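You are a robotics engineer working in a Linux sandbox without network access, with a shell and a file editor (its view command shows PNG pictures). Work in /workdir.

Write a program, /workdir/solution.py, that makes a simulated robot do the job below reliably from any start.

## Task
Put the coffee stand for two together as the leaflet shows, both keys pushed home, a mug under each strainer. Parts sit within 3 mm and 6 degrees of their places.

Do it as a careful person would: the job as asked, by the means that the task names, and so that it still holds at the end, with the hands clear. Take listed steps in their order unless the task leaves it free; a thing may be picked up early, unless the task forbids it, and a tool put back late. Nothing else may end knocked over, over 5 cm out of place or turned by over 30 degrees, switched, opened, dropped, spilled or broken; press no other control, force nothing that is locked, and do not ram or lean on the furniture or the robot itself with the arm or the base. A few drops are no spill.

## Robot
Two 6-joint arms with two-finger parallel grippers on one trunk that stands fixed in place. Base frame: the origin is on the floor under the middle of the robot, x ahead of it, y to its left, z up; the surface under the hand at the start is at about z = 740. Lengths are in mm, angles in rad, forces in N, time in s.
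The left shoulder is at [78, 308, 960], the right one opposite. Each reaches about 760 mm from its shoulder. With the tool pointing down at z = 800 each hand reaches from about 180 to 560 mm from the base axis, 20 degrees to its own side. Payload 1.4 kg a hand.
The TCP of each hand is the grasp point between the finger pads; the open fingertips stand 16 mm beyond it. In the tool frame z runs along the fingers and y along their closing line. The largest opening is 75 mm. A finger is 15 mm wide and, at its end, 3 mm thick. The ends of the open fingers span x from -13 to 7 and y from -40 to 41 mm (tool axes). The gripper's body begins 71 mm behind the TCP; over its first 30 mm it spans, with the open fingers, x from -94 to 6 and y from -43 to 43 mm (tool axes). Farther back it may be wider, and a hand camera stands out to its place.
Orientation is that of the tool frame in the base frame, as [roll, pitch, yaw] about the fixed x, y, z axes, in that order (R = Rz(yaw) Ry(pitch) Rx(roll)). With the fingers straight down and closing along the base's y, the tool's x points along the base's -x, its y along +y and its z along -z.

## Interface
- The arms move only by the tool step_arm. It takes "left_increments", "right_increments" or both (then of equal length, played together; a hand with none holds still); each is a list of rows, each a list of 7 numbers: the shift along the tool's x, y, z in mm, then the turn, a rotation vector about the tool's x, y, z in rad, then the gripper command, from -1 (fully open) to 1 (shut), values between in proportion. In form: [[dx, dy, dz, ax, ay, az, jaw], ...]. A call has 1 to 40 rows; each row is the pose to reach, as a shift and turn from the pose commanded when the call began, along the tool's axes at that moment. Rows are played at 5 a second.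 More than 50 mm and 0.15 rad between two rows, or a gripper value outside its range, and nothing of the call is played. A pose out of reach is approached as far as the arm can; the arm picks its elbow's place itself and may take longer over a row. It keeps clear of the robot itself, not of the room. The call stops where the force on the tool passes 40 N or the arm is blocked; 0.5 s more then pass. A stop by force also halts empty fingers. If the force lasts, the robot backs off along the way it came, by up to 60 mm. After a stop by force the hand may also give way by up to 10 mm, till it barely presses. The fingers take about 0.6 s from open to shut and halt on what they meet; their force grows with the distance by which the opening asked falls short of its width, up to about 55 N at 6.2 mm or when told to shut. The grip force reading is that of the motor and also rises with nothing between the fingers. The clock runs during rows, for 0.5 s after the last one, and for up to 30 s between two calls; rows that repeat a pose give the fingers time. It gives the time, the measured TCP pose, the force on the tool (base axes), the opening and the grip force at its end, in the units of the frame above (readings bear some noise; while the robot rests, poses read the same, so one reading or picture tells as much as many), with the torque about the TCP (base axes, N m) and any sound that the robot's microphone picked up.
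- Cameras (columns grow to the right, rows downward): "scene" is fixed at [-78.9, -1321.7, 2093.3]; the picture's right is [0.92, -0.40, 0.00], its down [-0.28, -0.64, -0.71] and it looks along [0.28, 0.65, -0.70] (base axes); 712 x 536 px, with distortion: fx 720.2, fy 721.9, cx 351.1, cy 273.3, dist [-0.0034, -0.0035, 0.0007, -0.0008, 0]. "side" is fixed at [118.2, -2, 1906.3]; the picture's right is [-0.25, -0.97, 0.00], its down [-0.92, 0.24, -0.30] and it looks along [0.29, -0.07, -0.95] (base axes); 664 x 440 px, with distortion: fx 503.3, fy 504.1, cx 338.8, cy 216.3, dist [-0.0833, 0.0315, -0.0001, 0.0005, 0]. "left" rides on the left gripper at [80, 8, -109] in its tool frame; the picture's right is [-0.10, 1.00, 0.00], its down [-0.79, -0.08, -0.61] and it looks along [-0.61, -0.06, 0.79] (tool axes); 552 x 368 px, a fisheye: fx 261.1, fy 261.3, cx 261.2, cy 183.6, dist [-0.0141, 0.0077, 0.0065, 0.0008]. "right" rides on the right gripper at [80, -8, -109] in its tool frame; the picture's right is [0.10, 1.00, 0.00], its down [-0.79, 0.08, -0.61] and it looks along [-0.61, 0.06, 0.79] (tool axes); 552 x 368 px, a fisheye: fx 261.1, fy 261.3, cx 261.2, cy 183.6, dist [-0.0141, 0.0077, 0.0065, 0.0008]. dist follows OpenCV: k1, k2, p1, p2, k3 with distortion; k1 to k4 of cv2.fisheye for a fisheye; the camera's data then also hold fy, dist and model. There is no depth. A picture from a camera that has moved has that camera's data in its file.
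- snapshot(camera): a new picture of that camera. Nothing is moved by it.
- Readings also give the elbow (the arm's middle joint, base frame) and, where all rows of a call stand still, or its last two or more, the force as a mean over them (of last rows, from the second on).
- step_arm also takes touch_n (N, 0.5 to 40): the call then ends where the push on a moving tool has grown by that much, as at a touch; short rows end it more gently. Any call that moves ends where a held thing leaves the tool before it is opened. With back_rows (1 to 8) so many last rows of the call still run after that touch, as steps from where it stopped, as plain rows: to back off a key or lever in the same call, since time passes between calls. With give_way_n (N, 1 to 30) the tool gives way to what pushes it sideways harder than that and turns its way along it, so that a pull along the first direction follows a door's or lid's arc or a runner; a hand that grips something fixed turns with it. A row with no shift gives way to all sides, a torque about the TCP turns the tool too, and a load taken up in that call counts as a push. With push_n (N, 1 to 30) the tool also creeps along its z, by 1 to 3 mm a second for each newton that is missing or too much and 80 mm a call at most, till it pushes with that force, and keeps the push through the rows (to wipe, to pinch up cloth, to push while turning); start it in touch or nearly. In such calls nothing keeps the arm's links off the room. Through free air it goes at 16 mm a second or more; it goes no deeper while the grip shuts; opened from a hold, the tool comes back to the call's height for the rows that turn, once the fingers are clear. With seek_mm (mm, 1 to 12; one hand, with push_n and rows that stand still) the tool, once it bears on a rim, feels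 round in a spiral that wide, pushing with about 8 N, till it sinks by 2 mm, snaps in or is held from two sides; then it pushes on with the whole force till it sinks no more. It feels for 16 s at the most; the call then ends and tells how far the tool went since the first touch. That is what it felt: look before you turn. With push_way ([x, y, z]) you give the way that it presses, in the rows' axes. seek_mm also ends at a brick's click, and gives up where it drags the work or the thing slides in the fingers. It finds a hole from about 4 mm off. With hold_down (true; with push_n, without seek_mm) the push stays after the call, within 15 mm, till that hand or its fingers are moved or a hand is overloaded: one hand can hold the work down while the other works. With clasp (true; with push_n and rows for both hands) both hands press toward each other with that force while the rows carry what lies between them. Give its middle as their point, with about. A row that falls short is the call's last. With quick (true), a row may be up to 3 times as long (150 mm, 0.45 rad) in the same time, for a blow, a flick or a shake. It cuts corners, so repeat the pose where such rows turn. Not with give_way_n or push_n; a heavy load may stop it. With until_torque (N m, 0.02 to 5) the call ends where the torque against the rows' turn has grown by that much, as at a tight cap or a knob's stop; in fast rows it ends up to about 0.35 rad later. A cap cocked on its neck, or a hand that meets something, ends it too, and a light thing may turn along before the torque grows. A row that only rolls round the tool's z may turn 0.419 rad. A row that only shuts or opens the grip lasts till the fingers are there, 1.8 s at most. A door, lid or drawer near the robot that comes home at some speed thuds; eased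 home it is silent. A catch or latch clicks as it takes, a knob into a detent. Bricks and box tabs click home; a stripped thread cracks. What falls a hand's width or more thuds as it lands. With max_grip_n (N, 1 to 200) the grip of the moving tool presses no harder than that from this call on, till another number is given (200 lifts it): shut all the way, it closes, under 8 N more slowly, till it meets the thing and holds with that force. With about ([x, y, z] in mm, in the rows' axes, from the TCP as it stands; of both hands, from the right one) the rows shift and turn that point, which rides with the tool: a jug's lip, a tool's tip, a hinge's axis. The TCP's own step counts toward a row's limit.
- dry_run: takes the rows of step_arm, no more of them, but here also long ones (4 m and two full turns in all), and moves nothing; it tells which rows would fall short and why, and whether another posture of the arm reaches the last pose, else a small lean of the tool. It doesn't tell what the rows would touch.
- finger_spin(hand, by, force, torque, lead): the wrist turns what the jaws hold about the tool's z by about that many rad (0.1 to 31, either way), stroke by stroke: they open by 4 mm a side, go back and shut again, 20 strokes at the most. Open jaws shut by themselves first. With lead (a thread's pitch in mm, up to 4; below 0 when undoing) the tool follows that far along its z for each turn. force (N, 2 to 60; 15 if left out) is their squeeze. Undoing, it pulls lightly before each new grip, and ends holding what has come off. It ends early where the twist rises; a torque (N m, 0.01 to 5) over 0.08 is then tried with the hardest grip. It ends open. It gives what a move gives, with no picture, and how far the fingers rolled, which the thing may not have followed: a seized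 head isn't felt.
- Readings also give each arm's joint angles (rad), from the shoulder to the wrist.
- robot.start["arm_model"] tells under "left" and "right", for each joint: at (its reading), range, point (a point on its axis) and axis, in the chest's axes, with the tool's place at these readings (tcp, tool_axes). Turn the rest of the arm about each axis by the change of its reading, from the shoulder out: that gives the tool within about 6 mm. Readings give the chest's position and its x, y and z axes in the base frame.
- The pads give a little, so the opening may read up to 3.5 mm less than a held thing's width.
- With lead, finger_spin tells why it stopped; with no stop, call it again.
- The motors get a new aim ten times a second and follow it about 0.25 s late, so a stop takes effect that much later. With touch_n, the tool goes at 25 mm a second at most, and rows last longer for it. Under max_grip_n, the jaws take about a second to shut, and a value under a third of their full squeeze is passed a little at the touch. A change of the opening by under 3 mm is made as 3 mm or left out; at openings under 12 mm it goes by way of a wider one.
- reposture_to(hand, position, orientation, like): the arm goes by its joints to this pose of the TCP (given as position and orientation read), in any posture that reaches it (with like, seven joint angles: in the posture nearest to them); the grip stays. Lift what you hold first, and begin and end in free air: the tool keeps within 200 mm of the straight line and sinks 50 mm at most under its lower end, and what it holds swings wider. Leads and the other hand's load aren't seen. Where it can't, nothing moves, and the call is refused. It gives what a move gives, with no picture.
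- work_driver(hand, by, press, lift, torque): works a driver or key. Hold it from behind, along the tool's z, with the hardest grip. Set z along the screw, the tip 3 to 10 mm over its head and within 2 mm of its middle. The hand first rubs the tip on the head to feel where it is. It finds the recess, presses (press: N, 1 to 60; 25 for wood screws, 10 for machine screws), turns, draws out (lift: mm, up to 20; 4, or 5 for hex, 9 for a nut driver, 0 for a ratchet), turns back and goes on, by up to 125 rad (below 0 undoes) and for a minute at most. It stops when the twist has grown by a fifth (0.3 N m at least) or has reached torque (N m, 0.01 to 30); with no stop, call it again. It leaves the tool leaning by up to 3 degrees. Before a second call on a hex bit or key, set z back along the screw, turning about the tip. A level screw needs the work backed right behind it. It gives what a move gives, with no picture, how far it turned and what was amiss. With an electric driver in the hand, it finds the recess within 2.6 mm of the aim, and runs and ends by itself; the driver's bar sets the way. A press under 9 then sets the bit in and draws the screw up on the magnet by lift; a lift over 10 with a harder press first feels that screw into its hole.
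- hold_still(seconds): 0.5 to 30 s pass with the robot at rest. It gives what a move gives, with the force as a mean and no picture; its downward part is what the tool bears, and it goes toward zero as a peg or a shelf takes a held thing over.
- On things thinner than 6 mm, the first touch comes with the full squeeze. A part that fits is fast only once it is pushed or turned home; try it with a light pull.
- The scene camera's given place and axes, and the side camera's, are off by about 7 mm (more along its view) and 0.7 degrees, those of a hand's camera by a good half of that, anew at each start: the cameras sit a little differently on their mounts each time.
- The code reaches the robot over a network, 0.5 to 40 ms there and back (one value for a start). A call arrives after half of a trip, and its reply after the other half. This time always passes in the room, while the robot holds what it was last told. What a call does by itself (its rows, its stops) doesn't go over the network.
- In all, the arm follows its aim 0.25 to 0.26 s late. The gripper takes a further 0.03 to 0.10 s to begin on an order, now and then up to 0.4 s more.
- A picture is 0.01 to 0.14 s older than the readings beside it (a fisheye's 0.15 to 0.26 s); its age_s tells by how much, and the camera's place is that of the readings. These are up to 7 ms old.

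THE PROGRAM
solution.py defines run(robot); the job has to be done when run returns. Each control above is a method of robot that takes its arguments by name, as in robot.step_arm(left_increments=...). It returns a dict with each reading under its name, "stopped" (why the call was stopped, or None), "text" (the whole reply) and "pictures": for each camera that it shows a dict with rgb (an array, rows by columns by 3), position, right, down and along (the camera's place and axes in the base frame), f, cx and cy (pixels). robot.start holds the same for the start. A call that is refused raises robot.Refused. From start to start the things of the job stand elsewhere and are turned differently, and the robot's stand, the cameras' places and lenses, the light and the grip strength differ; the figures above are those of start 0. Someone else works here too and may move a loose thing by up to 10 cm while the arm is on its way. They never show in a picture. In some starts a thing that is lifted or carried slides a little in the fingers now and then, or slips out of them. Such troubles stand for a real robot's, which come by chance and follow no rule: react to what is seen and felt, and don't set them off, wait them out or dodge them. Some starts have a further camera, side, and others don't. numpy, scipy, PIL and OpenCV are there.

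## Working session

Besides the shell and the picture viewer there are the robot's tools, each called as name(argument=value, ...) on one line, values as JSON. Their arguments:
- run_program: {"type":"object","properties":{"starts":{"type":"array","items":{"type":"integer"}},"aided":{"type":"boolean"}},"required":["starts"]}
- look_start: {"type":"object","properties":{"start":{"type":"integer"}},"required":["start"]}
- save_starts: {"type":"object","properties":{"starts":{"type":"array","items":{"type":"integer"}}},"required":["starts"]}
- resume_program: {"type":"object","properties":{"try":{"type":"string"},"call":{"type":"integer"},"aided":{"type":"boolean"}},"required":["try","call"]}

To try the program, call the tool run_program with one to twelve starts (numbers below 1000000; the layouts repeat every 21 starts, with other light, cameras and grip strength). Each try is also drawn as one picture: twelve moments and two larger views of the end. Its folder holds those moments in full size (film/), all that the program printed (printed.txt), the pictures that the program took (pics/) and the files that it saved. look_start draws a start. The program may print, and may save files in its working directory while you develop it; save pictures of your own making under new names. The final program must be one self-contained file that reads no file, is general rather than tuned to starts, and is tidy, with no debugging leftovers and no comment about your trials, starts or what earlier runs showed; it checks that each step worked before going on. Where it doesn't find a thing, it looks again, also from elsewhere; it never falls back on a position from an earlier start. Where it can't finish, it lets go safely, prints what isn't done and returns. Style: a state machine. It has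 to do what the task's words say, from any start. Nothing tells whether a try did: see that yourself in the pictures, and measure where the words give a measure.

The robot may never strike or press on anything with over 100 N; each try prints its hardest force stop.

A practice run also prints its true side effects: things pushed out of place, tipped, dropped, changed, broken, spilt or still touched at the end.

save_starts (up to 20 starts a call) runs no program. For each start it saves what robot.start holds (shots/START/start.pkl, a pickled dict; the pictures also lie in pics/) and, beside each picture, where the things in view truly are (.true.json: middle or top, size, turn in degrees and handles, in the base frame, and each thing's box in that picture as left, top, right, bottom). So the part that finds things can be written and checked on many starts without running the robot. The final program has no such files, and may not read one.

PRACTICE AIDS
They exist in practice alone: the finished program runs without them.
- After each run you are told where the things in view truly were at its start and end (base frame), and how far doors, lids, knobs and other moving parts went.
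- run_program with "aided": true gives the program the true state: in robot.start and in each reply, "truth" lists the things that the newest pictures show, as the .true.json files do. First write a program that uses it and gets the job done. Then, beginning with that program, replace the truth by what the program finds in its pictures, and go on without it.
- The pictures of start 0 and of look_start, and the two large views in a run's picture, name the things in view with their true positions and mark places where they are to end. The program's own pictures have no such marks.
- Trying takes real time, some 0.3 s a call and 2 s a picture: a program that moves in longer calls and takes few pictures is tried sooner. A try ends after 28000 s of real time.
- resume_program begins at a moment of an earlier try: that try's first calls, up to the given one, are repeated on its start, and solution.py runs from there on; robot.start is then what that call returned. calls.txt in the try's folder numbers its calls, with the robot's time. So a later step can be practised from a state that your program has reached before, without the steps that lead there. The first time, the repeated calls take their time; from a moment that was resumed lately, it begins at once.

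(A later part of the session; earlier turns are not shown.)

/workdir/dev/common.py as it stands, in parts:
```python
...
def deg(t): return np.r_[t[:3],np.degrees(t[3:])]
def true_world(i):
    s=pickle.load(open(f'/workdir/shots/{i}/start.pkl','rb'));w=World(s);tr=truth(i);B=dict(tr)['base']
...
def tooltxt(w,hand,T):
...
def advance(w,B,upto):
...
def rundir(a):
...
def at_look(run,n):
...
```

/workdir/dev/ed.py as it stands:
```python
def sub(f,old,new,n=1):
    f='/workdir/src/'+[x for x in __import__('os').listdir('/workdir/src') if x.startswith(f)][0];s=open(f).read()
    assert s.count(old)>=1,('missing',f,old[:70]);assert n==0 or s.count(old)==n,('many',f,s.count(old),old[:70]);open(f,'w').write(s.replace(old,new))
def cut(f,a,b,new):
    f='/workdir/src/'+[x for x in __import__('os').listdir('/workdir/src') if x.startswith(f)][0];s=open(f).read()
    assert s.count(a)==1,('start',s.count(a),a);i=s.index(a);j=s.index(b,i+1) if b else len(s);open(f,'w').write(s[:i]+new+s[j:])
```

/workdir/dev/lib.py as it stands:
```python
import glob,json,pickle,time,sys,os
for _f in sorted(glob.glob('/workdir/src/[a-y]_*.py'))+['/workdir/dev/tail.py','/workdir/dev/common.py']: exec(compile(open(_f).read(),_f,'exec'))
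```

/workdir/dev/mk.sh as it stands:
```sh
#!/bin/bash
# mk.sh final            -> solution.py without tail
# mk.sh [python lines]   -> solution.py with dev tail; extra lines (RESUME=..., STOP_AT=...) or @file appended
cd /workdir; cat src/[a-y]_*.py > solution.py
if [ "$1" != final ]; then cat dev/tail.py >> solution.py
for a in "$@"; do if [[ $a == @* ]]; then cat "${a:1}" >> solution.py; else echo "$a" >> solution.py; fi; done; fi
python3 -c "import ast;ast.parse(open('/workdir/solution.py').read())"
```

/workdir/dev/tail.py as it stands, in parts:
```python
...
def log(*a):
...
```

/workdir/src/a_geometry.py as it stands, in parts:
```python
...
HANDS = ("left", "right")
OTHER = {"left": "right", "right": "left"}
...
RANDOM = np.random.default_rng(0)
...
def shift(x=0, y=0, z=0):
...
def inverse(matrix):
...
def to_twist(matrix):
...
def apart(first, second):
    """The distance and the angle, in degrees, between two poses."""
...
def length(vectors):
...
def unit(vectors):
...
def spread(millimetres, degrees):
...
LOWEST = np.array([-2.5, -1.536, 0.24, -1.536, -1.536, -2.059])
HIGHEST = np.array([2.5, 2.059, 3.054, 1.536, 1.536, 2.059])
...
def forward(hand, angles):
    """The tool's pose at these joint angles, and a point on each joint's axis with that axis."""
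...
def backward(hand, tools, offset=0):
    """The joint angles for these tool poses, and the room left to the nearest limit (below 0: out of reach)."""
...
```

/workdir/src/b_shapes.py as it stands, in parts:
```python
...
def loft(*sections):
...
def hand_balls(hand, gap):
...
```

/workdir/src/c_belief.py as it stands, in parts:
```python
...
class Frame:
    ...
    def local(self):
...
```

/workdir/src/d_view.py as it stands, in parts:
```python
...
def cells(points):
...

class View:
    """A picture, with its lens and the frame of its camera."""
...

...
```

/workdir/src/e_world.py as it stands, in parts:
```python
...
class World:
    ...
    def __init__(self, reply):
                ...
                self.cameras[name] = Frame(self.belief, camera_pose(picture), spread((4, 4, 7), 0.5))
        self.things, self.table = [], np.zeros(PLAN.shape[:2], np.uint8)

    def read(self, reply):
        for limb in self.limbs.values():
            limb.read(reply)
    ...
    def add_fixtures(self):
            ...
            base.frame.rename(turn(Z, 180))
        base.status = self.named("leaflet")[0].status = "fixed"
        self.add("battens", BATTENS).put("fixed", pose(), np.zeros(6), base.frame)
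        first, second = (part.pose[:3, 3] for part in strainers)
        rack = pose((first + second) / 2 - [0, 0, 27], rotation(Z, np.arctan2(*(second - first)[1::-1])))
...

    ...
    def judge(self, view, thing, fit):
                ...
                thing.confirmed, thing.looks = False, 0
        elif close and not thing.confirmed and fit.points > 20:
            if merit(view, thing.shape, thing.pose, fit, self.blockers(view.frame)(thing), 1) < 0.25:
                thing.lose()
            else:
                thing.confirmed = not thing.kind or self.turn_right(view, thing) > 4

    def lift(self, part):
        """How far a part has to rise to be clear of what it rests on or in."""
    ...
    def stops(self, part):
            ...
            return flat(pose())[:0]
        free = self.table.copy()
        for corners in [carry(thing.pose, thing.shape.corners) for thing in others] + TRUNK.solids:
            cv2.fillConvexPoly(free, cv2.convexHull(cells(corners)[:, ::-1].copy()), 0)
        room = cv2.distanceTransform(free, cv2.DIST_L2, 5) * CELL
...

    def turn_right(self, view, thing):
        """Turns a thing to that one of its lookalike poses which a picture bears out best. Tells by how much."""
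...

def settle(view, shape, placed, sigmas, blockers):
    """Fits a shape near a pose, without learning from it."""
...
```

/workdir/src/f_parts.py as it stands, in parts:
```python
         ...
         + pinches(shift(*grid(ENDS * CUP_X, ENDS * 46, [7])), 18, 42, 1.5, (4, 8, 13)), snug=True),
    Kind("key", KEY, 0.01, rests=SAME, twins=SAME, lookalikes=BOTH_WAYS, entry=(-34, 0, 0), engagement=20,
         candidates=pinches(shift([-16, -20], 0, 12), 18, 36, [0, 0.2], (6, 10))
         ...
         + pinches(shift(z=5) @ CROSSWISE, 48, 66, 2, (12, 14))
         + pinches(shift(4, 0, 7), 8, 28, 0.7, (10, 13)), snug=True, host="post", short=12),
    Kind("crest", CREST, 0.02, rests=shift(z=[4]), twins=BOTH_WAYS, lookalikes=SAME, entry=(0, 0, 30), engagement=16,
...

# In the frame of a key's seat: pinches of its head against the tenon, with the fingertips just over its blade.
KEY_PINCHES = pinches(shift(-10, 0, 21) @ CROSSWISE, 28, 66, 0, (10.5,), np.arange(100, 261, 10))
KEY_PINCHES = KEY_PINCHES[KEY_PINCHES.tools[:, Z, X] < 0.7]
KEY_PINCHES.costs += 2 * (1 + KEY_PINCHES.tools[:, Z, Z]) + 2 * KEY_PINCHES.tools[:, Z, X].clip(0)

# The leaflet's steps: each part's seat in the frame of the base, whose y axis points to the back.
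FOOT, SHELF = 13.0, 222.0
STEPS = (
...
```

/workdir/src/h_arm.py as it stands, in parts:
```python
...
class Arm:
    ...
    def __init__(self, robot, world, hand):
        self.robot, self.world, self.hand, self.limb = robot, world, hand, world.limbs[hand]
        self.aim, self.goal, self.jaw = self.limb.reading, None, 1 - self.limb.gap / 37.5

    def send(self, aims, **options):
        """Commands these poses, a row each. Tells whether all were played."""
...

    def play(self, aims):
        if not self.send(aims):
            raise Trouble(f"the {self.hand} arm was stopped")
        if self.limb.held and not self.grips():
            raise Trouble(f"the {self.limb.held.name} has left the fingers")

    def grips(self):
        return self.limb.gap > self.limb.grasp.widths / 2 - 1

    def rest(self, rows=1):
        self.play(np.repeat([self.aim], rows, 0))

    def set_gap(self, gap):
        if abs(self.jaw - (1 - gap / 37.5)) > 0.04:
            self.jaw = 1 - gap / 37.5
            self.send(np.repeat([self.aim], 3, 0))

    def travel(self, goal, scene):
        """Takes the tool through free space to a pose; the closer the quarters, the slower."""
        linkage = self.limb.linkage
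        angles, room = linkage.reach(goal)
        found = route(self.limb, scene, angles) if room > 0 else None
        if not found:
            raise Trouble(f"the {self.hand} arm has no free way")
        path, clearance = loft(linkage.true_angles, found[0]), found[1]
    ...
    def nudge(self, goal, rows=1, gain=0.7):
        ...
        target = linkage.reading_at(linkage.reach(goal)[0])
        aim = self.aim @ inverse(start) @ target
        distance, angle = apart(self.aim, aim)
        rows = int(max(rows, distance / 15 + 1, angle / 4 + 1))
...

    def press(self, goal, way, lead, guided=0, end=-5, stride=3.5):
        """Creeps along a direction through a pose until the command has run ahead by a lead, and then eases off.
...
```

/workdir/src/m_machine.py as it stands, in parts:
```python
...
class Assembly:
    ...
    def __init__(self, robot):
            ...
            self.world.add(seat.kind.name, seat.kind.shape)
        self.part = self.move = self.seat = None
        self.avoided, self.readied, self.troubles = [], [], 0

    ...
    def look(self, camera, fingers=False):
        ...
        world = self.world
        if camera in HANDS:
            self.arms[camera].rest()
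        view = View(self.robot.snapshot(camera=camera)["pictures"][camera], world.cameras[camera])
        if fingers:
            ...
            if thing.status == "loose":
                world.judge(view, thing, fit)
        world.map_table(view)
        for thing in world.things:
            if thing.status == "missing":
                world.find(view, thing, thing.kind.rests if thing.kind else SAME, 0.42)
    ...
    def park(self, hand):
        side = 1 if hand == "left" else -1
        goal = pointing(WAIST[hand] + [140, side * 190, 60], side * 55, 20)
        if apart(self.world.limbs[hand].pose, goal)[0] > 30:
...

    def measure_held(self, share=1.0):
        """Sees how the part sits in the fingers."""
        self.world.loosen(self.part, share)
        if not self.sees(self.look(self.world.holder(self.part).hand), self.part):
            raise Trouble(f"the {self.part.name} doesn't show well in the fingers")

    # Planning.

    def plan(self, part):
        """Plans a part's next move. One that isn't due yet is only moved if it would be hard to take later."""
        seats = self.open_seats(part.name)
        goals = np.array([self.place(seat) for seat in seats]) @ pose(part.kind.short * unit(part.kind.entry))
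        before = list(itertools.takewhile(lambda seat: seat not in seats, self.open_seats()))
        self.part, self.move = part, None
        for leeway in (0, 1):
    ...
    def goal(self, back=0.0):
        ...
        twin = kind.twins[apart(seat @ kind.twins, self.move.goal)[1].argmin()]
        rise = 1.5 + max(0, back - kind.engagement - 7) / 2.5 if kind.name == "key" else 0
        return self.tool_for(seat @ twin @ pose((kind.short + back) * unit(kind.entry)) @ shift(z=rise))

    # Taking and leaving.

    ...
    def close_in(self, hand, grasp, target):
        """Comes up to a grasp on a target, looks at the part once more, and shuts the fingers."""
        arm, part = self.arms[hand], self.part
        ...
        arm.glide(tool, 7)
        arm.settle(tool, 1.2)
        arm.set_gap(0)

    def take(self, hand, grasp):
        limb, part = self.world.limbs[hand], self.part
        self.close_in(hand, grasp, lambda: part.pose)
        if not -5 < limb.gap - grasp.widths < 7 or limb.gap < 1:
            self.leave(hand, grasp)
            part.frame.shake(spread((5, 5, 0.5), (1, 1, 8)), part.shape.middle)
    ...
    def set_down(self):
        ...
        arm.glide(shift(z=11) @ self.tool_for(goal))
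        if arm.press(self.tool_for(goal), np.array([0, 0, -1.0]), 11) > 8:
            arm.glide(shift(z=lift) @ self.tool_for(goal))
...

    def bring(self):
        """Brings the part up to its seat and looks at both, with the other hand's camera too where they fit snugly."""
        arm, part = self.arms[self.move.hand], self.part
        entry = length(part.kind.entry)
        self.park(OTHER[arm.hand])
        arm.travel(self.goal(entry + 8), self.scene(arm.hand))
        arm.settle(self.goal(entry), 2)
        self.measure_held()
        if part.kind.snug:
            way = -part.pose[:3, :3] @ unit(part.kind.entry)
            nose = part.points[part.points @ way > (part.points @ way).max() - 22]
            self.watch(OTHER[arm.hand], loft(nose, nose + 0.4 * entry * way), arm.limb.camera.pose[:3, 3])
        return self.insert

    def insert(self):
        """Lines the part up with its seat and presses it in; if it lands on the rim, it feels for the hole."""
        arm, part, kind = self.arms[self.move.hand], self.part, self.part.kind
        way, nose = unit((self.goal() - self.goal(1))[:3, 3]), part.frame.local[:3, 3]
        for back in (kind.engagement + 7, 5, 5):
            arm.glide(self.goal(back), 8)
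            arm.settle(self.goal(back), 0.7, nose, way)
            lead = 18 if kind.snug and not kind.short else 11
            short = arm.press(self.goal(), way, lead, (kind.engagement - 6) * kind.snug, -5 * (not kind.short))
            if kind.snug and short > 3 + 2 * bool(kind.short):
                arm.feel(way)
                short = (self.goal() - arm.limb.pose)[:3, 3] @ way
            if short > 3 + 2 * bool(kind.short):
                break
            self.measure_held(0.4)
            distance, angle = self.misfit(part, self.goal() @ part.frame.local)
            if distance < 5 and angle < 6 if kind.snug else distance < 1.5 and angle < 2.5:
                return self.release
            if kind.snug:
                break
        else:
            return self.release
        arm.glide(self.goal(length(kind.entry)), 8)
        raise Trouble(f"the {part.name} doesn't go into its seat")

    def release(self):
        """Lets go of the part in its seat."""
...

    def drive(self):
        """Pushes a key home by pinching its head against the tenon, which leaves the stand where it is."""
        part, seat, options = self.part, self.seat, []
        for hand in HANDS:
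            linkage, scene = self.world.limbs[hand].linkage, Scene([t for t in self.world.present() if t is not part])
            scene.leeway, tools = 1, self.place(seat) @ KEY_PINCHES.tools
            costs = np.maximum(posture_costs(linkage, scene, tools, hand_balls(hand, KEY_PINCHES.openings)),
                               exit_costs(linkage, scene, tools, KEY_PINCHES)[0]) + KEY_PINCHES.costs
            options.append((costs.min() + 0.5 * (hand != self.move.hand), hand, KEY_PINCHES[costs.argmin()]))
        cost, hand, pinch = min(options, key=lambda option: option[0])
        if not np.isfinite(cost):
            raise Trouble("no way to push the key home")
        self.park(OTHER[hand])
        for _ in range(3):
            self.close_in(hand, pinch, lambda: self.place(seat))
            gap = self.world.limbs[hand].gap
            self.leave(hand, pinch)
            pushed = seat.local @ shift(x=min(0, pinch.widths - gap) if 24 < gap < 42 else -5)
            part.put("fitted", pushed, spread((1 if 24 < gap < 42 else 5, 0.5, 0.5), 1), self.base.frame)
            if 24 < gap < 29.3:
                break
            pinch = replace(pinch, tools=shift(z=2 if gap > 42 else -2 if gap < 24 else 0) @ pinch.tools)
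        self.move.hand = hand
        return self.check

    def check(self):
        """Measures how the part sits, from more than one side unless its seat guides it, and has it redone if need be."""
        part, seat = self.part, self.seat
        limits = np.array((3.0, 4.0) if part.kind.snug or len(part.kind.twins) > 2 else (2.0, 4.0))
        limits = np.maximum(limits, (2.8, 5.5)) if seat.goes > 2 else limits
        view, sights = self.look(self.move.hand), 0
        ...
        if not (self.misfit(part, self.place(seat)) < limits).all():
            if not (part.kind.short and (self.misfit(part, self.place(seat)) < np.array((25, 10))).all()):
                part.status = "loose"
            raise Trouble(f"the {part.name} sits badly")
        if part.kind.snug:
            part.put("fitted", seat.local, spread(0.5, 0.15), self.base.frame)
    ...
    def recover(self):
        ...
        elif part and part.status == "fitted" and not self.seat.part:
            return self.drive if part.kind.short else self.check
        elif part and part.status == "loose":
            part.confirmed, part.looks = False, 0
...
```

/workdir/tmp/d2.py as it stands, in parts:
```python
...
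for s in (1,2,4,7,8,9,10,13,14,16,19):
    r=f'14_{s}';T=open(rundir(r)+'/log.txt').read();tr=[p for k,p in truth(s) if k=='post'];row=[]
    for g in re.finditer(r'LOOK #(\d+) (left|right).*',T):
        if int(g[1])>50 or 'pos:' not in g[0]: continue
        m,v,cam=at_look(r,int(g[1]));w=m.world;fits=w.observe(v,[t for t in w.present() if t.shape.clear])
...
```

```bash
cd /workdir; export OMP_NUM_THREADS=1; python3 - <<'E'
exec(open('/workdir/dev/ed.py').read())
# ---- arm
cut('h','    def send(self','    def play(self','''    def send(self, aims, gaps=None):
        """Commands these poses, a row each, and openings with them. Tells whether all were played."""
        gaps = np.full(len(aims), self.gap) if gaps is None else gaps
        rows = np.c_[to_twist(inverse(self.aim) @ aims), np.clip(1 - gaps / 37.5, -1, 1)]
        reply = self.robot.step_arm(**{self.hand + "_increments": rows.tolist()})
        self.world.read(reply)
        played = not reply["stopped"] and "as far as the arm can" not in reply["text"]
        self.aim, self.gap, self.goal = aims[-1] if played else self.limb.reading, gaps[-1], None
        return played

''')
sub('h',"self.aim, self.goal, self.jaw = self.limb.reading, None, 1 - self.limb.gap / 37.5","self.aim, self.gap, self.goal = self.limb.reading, self.limb.gap, None")
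cut('h','    def play(self','    def travel(self','''    def play(self, aims):
        played = self.send(aims)
        if self.limb.held and not self.grips():
            raise Trouble(f"the {self.limb.held.name} has left the fingers")
        if not played:
            raise Trouble(f"the {self.hand} arm was stopped")

    def grips(self):
        return self.limb.gap > self.limb.grasp.widths / 2 - 1

    def rest(self):
        self.play(self.aim[None])

    def set_gap(self, gap):
        if abs(self.gap - gap) > 1.5:
            self.send(np.repeat([self.aim], 3, 0), np.full(3, gap))

    def pinch(self, step, gap):
        """Closes to an opening while the tool makes a step, and then shuts."""
        shares = np.minimum(np.arange(1, 15) / 10, 1)
        gaps = self.gap + shares * (gap - self.gap)
        self.send(between(self.aim, self.aim @ step, shares), gaps * (np.arange(14) < 10))

''')
sub('h',"""        aim = self.aim @ inverse(start) @ target
""","""        angles = backward(self.hand, self.aim @ inverse(start) @ target)[0]
        aim = forward(self.hand, angles.clip(LOWEST + 0.005, HIGHEST - 0.005))[0]
""")
cut('h','    def press(self','','''    def press(self, goal, way, point, gates=(0,), guided=0, end=-5):
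        """Creeps along a direction through a pose until something holds the tool back, and then eases off.

        Before each gate, a distance from the pose, it waits for a point that rides with the tool to come into line.
        Over the last guided mm the work leads the tool sideways, and the push may be firmer. Gives the distance by
        which the point stopped short.
        """
        def lack():
            return carry(goal, [point])[0] - carry(self.limb.pose, [point])[0]

        ahead, touching, least, waits = 0, self.aim, lack() @ way, 0
        while ahead < (18 if least < guided else 11) and least > end:
            if least < guided:
                goal = pose(way * (lack() @ way)) @ between(self.limb.pose, pose(-way * (lack() @ way)) @ goal, 0.7)
            short, stride = lack() @ way, 3.5
            if any(-1 < short - gate < 5 for gate in gates):
                stride = 2 * (waits > 6 or ahead > 4 or length(lack() - short * way) < 0.7)
            waits = (waits + (not stride)) * (stride < 3)
            if self.goal is not None:
                self.goal = pose(way * ((self.limb.reading - self.goal)[:3, 3] @ way)) @ self.goal
            self.nudge(pose(way * (stride - short)) @ goal, gain=0.5)
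            moved, least = least - lack() @ way, min(least, lack() @ way)
            ahead = max(0, ahead + stride - 2.5 * max(moved, 0))
            if ahead < 4.2:
                touching = self.aim
        self.play(between(self.aim, touching, [0.5, 1]))
        return least
''')
# ---- world
sub('e',"""        self.things, self.table = [], np.zeros(PLAN.shape[:2], np.uint8)

    def read(self, reply):
""","""        self.things, self.table, self.still = [], np.zeros(PLAN.shape[:2], np.uint8), False

    def read(self, reply):
        self.still = False
""")
cut('e',"        elif close and not thing.confirmed and fit.points > 20:","    def lift(self",'''        elif close and not thing.confirmed and fit.points > 20:
            if merit(view, thing.shape, thing.pose, fit, self.blockers(view.frame)(thing), 1) < 0.25:
                thing.lose()
            else:
                thing.confirmed = not thing.kind or self.turn_right(view, thing) > 4

''')
cut('e',"    def turn_right(self","def settle(",'''    def turn_right(self, view, thing, trust=0):
        """Turns a thing to that one of its lookalike poses which a picture bears out best. Tells by how much."""
        blockers, turns = self.blockers(view.frame)(thing), thing.kind.lookalikes
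        support = np.r_[trust, np.zeros(len(turns) - 1)]
        for index, placed in enumerate(inverse(view.frame.pose) @ thing.pose @ turns):
            edges = visible_edges(view, thing.shape, placed, blockers, 0.3)
            pixels, normals, steps = view.project(edges, placed)
            support[index] += steps @ (view.pick(view.edge_map(3), view.direction(normals), pixels) - 0.4)
        best = support.argmax()
        if apart(turns[best], pose())[1] > 7:
            frame = thing.frame
            thing.put(thing.status, frame.local @ turns[best], spread((3, 3, 1), (0.5, 0.5, 4)), frame.parent)
            self.measure(view, thing, blockers)
        return support[best] - support[apart(turns[best], turns)[1] > 20].max(initial=-np.inf)


''')
sub('e',"""        free = self.table.copy()
""","""        free = self.table & cv2.dilate(self.used, np.ones((35, 35)))
""")
sub('e',"""        base.status = self.named("leaflet")[0].status = "fixed"
""","""        base.status = self.named("leaflet")[0].status = "fixed"
        fill(self.used, loft(*[thing.points for thing in self.present()]), 1)
""")
sub('e',"""        self.things, self.table, self.still = [], np.zeros(PLAN.shape[:2], np.uint8), False
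""","""        self.table, self.used = np.zeros((2, *PLAN.shape[:2]), np.uint8)  # its top, and where the things came
        self.things, self.still = [], False
""")
sub('e',"cv2.fillConvexPoly(free, cv2.convexHull(cells(corners)[:, ::-1].copy()), 0)","fill(free, corners, 0)")
sub('d','''class View:''','''def fill(plan, points, value):
    cv2.fillConvexPoly(plan, cv2.convexHull(cells(points)[:, ::-1].copy()), value)


class View:''')
# ---- parts
sub('f',"entry=(-34, 0, 0), engagement=20","entry=(-26, 0, 0), engagement=12")
sub('f','snug=True, host="post", short=12)','snug=True, host="post", short=20)')
cut('f',"# In the frame of a key's seat","# The leaflet's steps",'''# In the frame of a key's seat: pinches of its head against the tenon, with the fingertips just over its blade.
# They begin wide open and farther out, so that the inner finger stays by the tenon while the outer one pushes.
KEY_PINCHES = pinches(shift(-10, 0, 21) @ CROSSWISE, 28, 46, 0, (10.5,), np.arange(100, 261, 10))
KEY_PINCHES.costs += 2 * (1 + KEY_PINCHES.tools[:, Z, Z])
KEY_REACHES = replace(KEY_PINCHES, tools=shift(-17.5) @ KEY_PINCHES.tools, openings=np.full(len(KEY_PINCHES), 75.0))

''')
# ---- machine
sub('m',"""        if camera in HANDS:
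            self.arms[camera].rest()
""","""        if camera in HANDS and not world.still:
            self.arms[camera].rest()
            world.still = True
""")
sub('m',"""                world.judge(view, thing, fit)
""","""                world.judge(view, thing, fit)
        if view.fisheye and self.sees(view, self.part) and self.part.status in ("loose", "held"):
            world.turn_right(view, self.part, 10)
""")
sub('m',"""        side = 1 if hand == "left" else -1
""","""        side, self.watcher = 1 if hand == "left" else -1, None
""")
sub('m',"self.part = self.move = self.seat = None","self.part = self.move = self.seat = self.watcher = None")
sub('m',"self.avoided, self.readied, self.troubles = [], [], 0","self.avoided, self.readied, self.troubles, self.goes = [], [], 0, 0")
cut('m',"    def measure_held(self","    # Planning.",'''    def measure_held(self, share=1.0):
        """Sees how the part sits in the fingers, with the other hand's camera too if that is watching or has to."""
        part, hand = self.part, self.world.holder(self.part).hand
        self.world.loosen(part, share)
        if any([self.sees(self.look(camera), part) for camera in (hand, self.watcher) if camera]):
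            return
        self.world.loosen(part, 2.5)
        view = self.watch(OTHER[hand], part.points, self.world.cameras[hand].pose[:3, 3])
        seen = self.sees(view, part) | self.sees(self.look(hand), part)
        self.park(OTHER[hand])
        if not seen:
            raise Trouble(f"the {part.name} doesn't show well in the fingers")

''')
cut('m',"        rise = 1.5 + max(0, back","    # Taking and leaving.",'''        aside = {"key": shift(z=2.2 + max(0, back - 16) / 2), "strainer": shift(y=-min(5, 0.7 + back / 5))}
        return self.tool_for(seat @ twin @ pose((kind.short + back) * unit(kind.entry)) @ aside.get(kind.name, pose()))

''')
sub('m','''        """Comes up to a grasp on a target, looks at the part once more, and shuts the fingers."""''','''        """Comes up to a grasp on a target, looks at the part once more, and puts the open fingers round it."""''')
sub('m',"""        arm.settle(tool, 1.2)
        arm.set_gap(0)
""","""        arm.settle(tool, 1.2)
""")
sub('m',"""        self.close_in(hand, grasp, lambda: part.pose)
""","""        self.close_in(hand, grasp, lambda: part.pose)
        self.arms[hand].set_gap(0)
""")
sub('m',"arm.press(self.tool_for(goal), np.array([0, 0, -1.0]), 11) > 8","arm.press(self.tool_for(goal), np.array([0, 0, -1.0]), part.frame.local[:3, 3], ()) > 8")
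cut('m',"    def bring(self)","    def release(self)",'''    def bring(self):
        """Brings the part up to its seat, and the other hand's camera to where it shows the two from another side."""
        arm, part = self.arms[self.move.hand], self.part
        entry = length(part.kind.entry)
        self.park(OTHER[arm.hand])
        arm.travel(self.goal(entry + 8), self.scene(arm.hand))
        arm.settle(self.goal(entry), 2)
        self.measure_held()
        way = -part.pose[:3, :3] @ unit(part.kind.entry)
        nose = part.points[part.points @ way > (part.points @ way).max() - (22 if part.kind.snug else 99)]
        if part.name != "dish":
            if self.watch(OTHER[arm.hand], loft(nose, nose + 0.4 * entry * way), arm.limb.camera.pose[:3, 3]):
                self.watcher = OTHER[arm.hand]
        self.goes = 0
        return self.carry if self.misfit(part, self.place(self.seat))[1] > 45 else self.line_up

    def line_up(self):
        """Holds the part just before the rim of its seat, and measures both again."""
        arm, part = self.arms[self.move.hand], self.part
        before = self.goal(part.kind.engagement + 7)
        arm.glide(before, 8)
        arm.settle(before, 1.8, part.frame.local[:3, 3])
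        self.goes += 1
        if self.goes > 6:
            raise Trouble(f"the {part.name} doesn't go into its seat")
        if self.watcher or self.goes > 1:
            self.measure_held(0.4)
        return self.insert

    def insert(self):
        """Presses the part gently into its seat. If it lands on the rim, or askew, it is lined up anew."""
        arm, part, kind = self.arms[self.move.hand], self.part, self.part.kind
        way = -self.place(self.seat)[:3, :3] @ unit(kind.entry)
        aside = np.cross(way, RANDOM.normal(size=3)) * 0.4 * (kind.snug and self.goes > 2)
        nose = carry(part.frame.local, [-24 * unit(kind.entry) * bool(kind.short)])[0]
        gates, guided = ((kind.engagement,), kind.engagement - 5) if kind.snug else ((kind.engagement, 0), -np.inf)
        if not kind.snug:
            arm.glide(self.goal(min(kind.engagement + 7, 20)), 6)
        short = arm.press(pose(aside) @ self.goal(), way, nose, gates, guided, 0 if kind.short else -5)
        if short > (5 if kind.short else 3):
            self.base.frame.shake(spread((0.5, 0.5, 0), (0, 0, 0.2)))
            return self.line_up
        self.measure_held(0.4)
        distance, angle = self.misfit(part, self.goal() @ part.frame.local)
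        tolerance = (6, 6) if kind.snug else (0.9 + 0.3 * self.goes, 2 + 0.5 * self.goes)
        return self.release if distance < tolerance[0] and angle < tolerance[1] else self.line_up

''')
cut('m',"    def drive(self)","    def check(self)",'''    def drive(self):
        """Pushes a key home by pinching its head against the tenon, which leaves the stand where it is."""
        part, seat, options = self.part, self.seat, []
        scene = Scene([thing for thing in self.world.present() if thing is not part])
        scene.leeway = 1
        for hand in HANDS:
            linkage, costs = self.world.limbs[hand].linkage, KEY_PINCHES.costs + 0.5 * (hand != self.move.hand)
            for grasps in (KEY_REACHES, KEY_PINCHES):
                tools = self.place(seat) @ grasps.tools
                costs = costs + np.maximum(posture_costs(linkage, scene, tools, hand_balls(hand, grasps.openings)),
                                           exit_costs(linkage, scene, tools, grasps)[0])
            options.append((costs.min(), hand, costs.argmin()))
        cost, hand, best = min(options)
        if not np.isfinite(cost):
            raise Trouble("no way to push the key home")
        arm, self.move.hand, rise = self.arms[hand], hand, 0
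        self.park(OTHER[hand])
        for _ in range(3):
            self.close_in(hand, KEY_REACHES[best], lambda: self.place(seat) @ shift(z=rise))
            arm.pinch(inverse(KEY_REACHES.tools[best]) @ KEY_PINCHES.tools[best], 26)
            out = arm.limb.gap - 28
            self.leave(hand, replace(KEY_PINCHES[best], openings=max(46, min(75, out + 46))))
            if out > -4:
                part.put("fitted", seat.local @ shift(x=-max(0, out - 1)), spread((2, 0.5, 0.5), 1), self.base.frame)
            if -4 < out < 2:
                break
            rise += 1.5 * np.sign(out)
        return self.check

''')
sub('m',"""            if not (part.kind.short and (self.misfit(part, self.place(seat)) < np.array((25, 10))).all()):
                part.status = "loose"
            raise Trouble(f"the {part.name} sits badly")
""","""            if part.kind.short and (self.misfit(part, self.place(seat)) < np.array((30, 15))).all():
                self.troubles += 2
                return self.drive if self.troubles < self.PATIENCE else self.give_up
            part.status = "loose"
            raise Trouble(f"the {part.name} sits badly")
""")
sub('m',"            return self.drive if part.kind.short else self.check\n        elif part and","            return self.check\n        elif part and")
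E
cat >> dev/tail.py <<'E'
START = int(os.getcwd().split("start")[-1]) if "start" in os.getcwd() else -1
def skip(*names):
    global STEPS
    STEPS = tuple(s for s in STEPS if s[0] not in names) + tuple(s for s in STEPS if s[0] in names)
def limit(seconds, troubles=6):
    global STOP_AT
    Assembly.PATIENCE = troubles
    STOP_AT = lambda m, s: time.time() - _T0 > seconds
E
sed -i 's/^def true_world(i):/def true_world(i):\n    w,B=_true_world(i);fill(w.used,loft(*[t.points for t in w.present()]),1);return w,B\ndef _true_world(i):/' dev/common.py
cat dev/t_fake.py | head -20; python3 dev/t_fake.py; cat dev/t_plan.py | head -50
```

```text
# static check of names
import subprocess,ast,builtins
src=open('/workdir/solution.py').read();t=ast.parse(src)
import symtable
g={};exec(compile(src,'s','exec'),g)
def walk(s):
    for x in s.get_symbols():
        if x.is_global() and x.is_referenced() and x.get_name() not in g and not hasattr(builtins,x.get_name()): print('undefined',s.get_name(),x.get_name())
    for c in s.get_children(): walk(c)
walk(symtable.symtable(src,'s','exec'))
attrs={n.attr for n in ast.walk(t) if isinstance(n,ast.Attribute) and isinstance(n.ctx,ast.Load) and isinstance(n.value,ast.Name) and n.value.id in('self','world','arm','limb','part','thing','seat','kind','move','view')}
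defs={n.name for n in ast.walk(t) if isinstance(n,ast.FunctionDef)}|{n.attr for n in ast.walk(t) if isinstance(n,ast.Attribute) and isinstance(n.ctx,ast.Store)}|{n.target.id for n in ast.walk(t) if isinstance(n,ast.AnnAssign)}|{x.id for n in ast.walk(t) if isinstance(n,ast.ClassDef) for a in n.body if isinstance(a,ast.Assign) for x in ast.walk(a.targets[0]) if isinstance(x,ast.Name)}
print('attrs?',attrs-defs)
undefined top side
undefined top x
undefined top z
undefined top r
undefined top waist
undefined top k
undefined top row
undefined top way
undefined top angle
undefined top kind
undefined top v
undefined top i
undefined top f
attrs? set()
exec(open('/workdir/dev/lib.py').read())
t0=time.time()
for k in KINDS.values(): print(k.name,len(k.grasps),'%.0fs'%(time.time()-t0),end='; ')
print()
def show(m,p): return f' {m.hand[0]}{m.grasp.widths:.0f}:{tooltxt(w,m.hand,p.pose@m.grasp.tools)}>{m.ending}:{tooltxt(w,m.hand,m.goal@m.grasp.tools)}({m.cost:.1f})'
for i in (map(int,sys.argv[1:]) if sys.argv[1:] else range(20)):
    w,B=true_world(i);t0=time.time();txt=''
    for name,seats in STEPS:
        seats=list(B@seats)
        if name=='post':
            p=w.named('board')[0];bs=B@dict(STEPS)['board']
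            for n in range(3):
                now=Scene([t for t in w.present() if t is not p]);later=Scene([t for t in w.present() if t is not p and t.name!='post']);later.shapes+=[(POST,s) for s in seats]
                m=Planner(w,p,later).plan(bs,w.stops(p))
                if m and m.cost<6: break
                P=Planner(w,p,now);P.scene=later;m2=P.plan(bs,w.stops(p),True)
                if not m2 or (m and m2.cost>m.cost): break
                txt+='\n   early:'+show(m2,p);p.put('loose',m2.goal,spread(.3,.1))
        txt+=f'\n   {name}:';t1=time.time()
        while seats:
            parts=[t for t in w.named(name) if t.status=='loose'];opts=[]
            def plan(p):
                sc=Scene([t for t in w.present() if t is not p]);P=Planner(w,p,sc);return P.plan(np.array(seats),w.stops(p)),P
            for p in sorted(parts,key=lambda p:min(length(p.pose[:3,3]-a) for a in WAIST.values())):
                m,P=plan(p)
                if m: break
            for n in range(5):
                if m is None: txt+=f' FAIL(take {P.taking.min():.1f})';break
                txt+=show(m,p)
                for l in w.limbs.values(): l.held=None
                if m.ending=='seat': break
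                if m.ending=='stop': p.put('loose',m.goal,spread(.3,.1))
                else:
                    l=w.limbs[OTHER[m.hand]];l.held=p;l.grasp=m.taker;l.linkage.angles=l.linkage.reach(m.goal@m.taker.tools)[0];p.put('held',inverse(m.taker.tools),spread(.3,.1),l.linkage)
                m,P=plan(p)
            for l in w.limbs.values(): l.held=None
            j=0 if m is None else int(np.argmin([apart(s,m.goal)[0] for s in seats]))
            p.put('fitted',seats.pop(j),spread(.3,.1));txt+=' |'
        txt+=' %.0fs'%(time.time()-t1)
    print(i,'%.0fs'%(time.time()-t0),txt,flush=True)
```

```bash
cd /workdir; export OMP_NUM_THREADS=1; python3 - <<'E'
exec(open('/workdir/dev/ed.py').read())
sub('h',"gates=(0,), guided=0, end=-5):","gates=(), guided=-np.inf, end=-5):")
sub('h',"while ahead < (18 if least < guided else 11) and least > end:","while ahead < (18 if end < 0 and least < guided else 11) and least > end:")
sub('m',"part.frame.local[:3, 3], ()) > 8","part.frame.local[:3, 3]) > 8")
sub('m',"guided, 0 if kind.short else -5)","guided, 1.5 if kind.short else -5)")
sub('m',"""        if not kind.snug:
            arm.glide(self.goal(min(kind.engagement + 7, 20)), 6)
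""","""        if kind.name == "strainer":
            arm.glide(self.goal(14), 6)
""")
E
cat > tmp/d3.py <<'E'
exec(open('/workdir/dev/lib.py').read())
for i in range(20):
    w,B=true_world(i);S=advance(w,B,'key');sc=Scene([t for t in w.present() if t.name!='key']);sc.leeway=1;txt=''
    for s in S:
        o=[]
        for hand in HANDS:
            L=w.limbs[hand].linkage;c=KEY_PINCHES.costs
            for g in (KEY_REACHES,KEY_PINCHES):
                T=s@g.tools;c=c+np.maximum(posture_costs(L,sc,T,hand_balls(hand,g.openings)),exit_costs(L,sc,T,g)[0])
            o.append((c.min(),hand,c.argmin()))
        c,h,b=min(o);txt+=f' {h[0]} {c:.1f} {tooltxt(w,h,s@KEY_PINCHES.tools[b])}'
    print(i,txt,end=' | ')
E
cat > tmp/d4.py <<'E'
exec(open('/workdir/dev/lib.py').read())
import re
for s in (2,4,7,10,13,14):
    r=f'14_{s}';T=open(rundir(r)+'/log.txt').read();row=[]
    for g in re.finditer(r'LOOK #(\d+) (left|right).*\n +(key|board) (held|loose)',T):
        if len(row)>22: break
        m,v,cam=at_look(r,int(g[1]));w=m.world;fits=w.observe(v,[t for t in w.present() if t.shape.clear]);t=m.part
        if t not in fits or fits[t].quality<.45: continue
        bl=w.blockers(v.frame)(t);S=[]
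        for placed in inverse(v.frame.pose)@t.pose@t.kind.lookalikes:
            e=visible_edges(v,t.shape,placed,bl,.3);px,nr,st=v.project(e,placed);S.append(st@(v.pick(v.edge_map(3),v.direction(nr),px)-.4))
        row.append(f"{g[3][0]}{g[4][0]}{g[1]}:{S[0]-S[1]:.0f}")
    print(s,' '.join(row),flush=True)
E
(python3 tmp/d4.py > tmp/o1 2>&1 &); python3 tmp/d3.py; echo; sleep 100; cat tmp/o1
```

```text
0  l 2.2 p40r0.82 r 2.1 p30r0.65 | 1  l 2.0 p30r0.69 r 2.1 p30r0.59 | 2  l 2.1 p30r0.60 r 2.1 p30r0.60 | 3  l 2.2 p40r0.73 r 2.0 p30r0.68 | 4  r 2.1 p30r0.63 r 2.0 p30r0.71 | 5  r 2.2 p40r0.79 r 2.0 p30r0.69 | 6  l 2.0 p30r0.74 l 2.2 p40r0.79 | 7  l 2.0 p30r0.72 r 2.2 p40r0.76 | 8  r 2.1 p30r0.63 r 2.0 p30r0.71 | 9  l 2.0 p30r0.69 r 2.1 p30r0.59 | 10  l 2.2 p40r0.82 r 2.1 p30r0.65 | 11  l 2.8 p60r0.51 r 2.2 p30r0.60 | 12  l 2.1 p30r0.65 r 2.1 p30r0.65 | 13  l 2.2 p40r0.76 r 2.0 p30r0.72 | 14  l 2.1 p30r0.65 r 2.1 p30r0.65 | 15  l 2.1 p30r0.60 r 2.1 p30r0.60 | 16  l 2.2 p40r0.76 r 2.0 p30r0.72 | 17  r 2.1 p30r0.63 r 2.0 p30r0.71 | 18  l 2.1 p30r0.60 r 2.1 p30r0.60 | 19  l 2.1 p30r0.65 r 2.1 p30r0.65 | 
2 
4 bl555:41 bh569:65 bh573:69 bh577:9 bh603:68 kl620:77 kh634:154 kh637:165 kl659:93 kl665:110 kh680:134 kh685:44 kh705:66 kh711:53 kh721:55 kh725:49 kh737:56 kl774:101 kh793:78 kh797:79 kl817:88 kl824:83 kh838:93
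7 
10 bl584:16 bh599:10 bh604:11 bh608:-6 bh635:1 bh644:8 bh650:10 bh653:21 bh679:3 kl696:66 kh710:108 kh715:102 kh720:64 kh733:64 kl770:106 kh784:97 kh788:87 kl809:110 kl816:92 kh830:134 kh836:94 kh841:66 kh865:14
13 bl1039:50 bh1058:69 bh1063:74 bh1068:21 bh1097:71 kl1114:98 kh1133:143 kh1141:124 kh1164:87 kh1171:105 kh1173:105 kh1175:108 kh1177:109 kh1179:107 kh1181:109 kh1183:106 kh1185:107 kh1187:108 kh1189:107 kh1191:109 kh1193:107 kh1195:112
14 bl1220:21 bh1240:25 bh1244:22 bh1248:30 bh1274:1 kl1292:49 kh1306:81 kh1309:79 kl1331:68 kl1335:57 kh1349:109 kh1354:82 kh1359:37 kh1378:56 kl1415:95 kh1430:118 kh1434:152 kl1456:78 kl1462:106 kh1476:134 kh1479:127 kl1498:95 kl1501:103
```

```bash
cd /workdir; export OMP_NUM_THREADS=1; sed -i 's/world.turn_right(view, self.part, 10)/world.turn_right(view, self.part, 20)/' src/m_machine.py; dev/mk.sh "limit(1800)" "if START in (7,14,2,4,10,13): skip('dish','mug')"; python3 dev/t_fake.py | grep -v " top "
```

```text
attrs? set()
```

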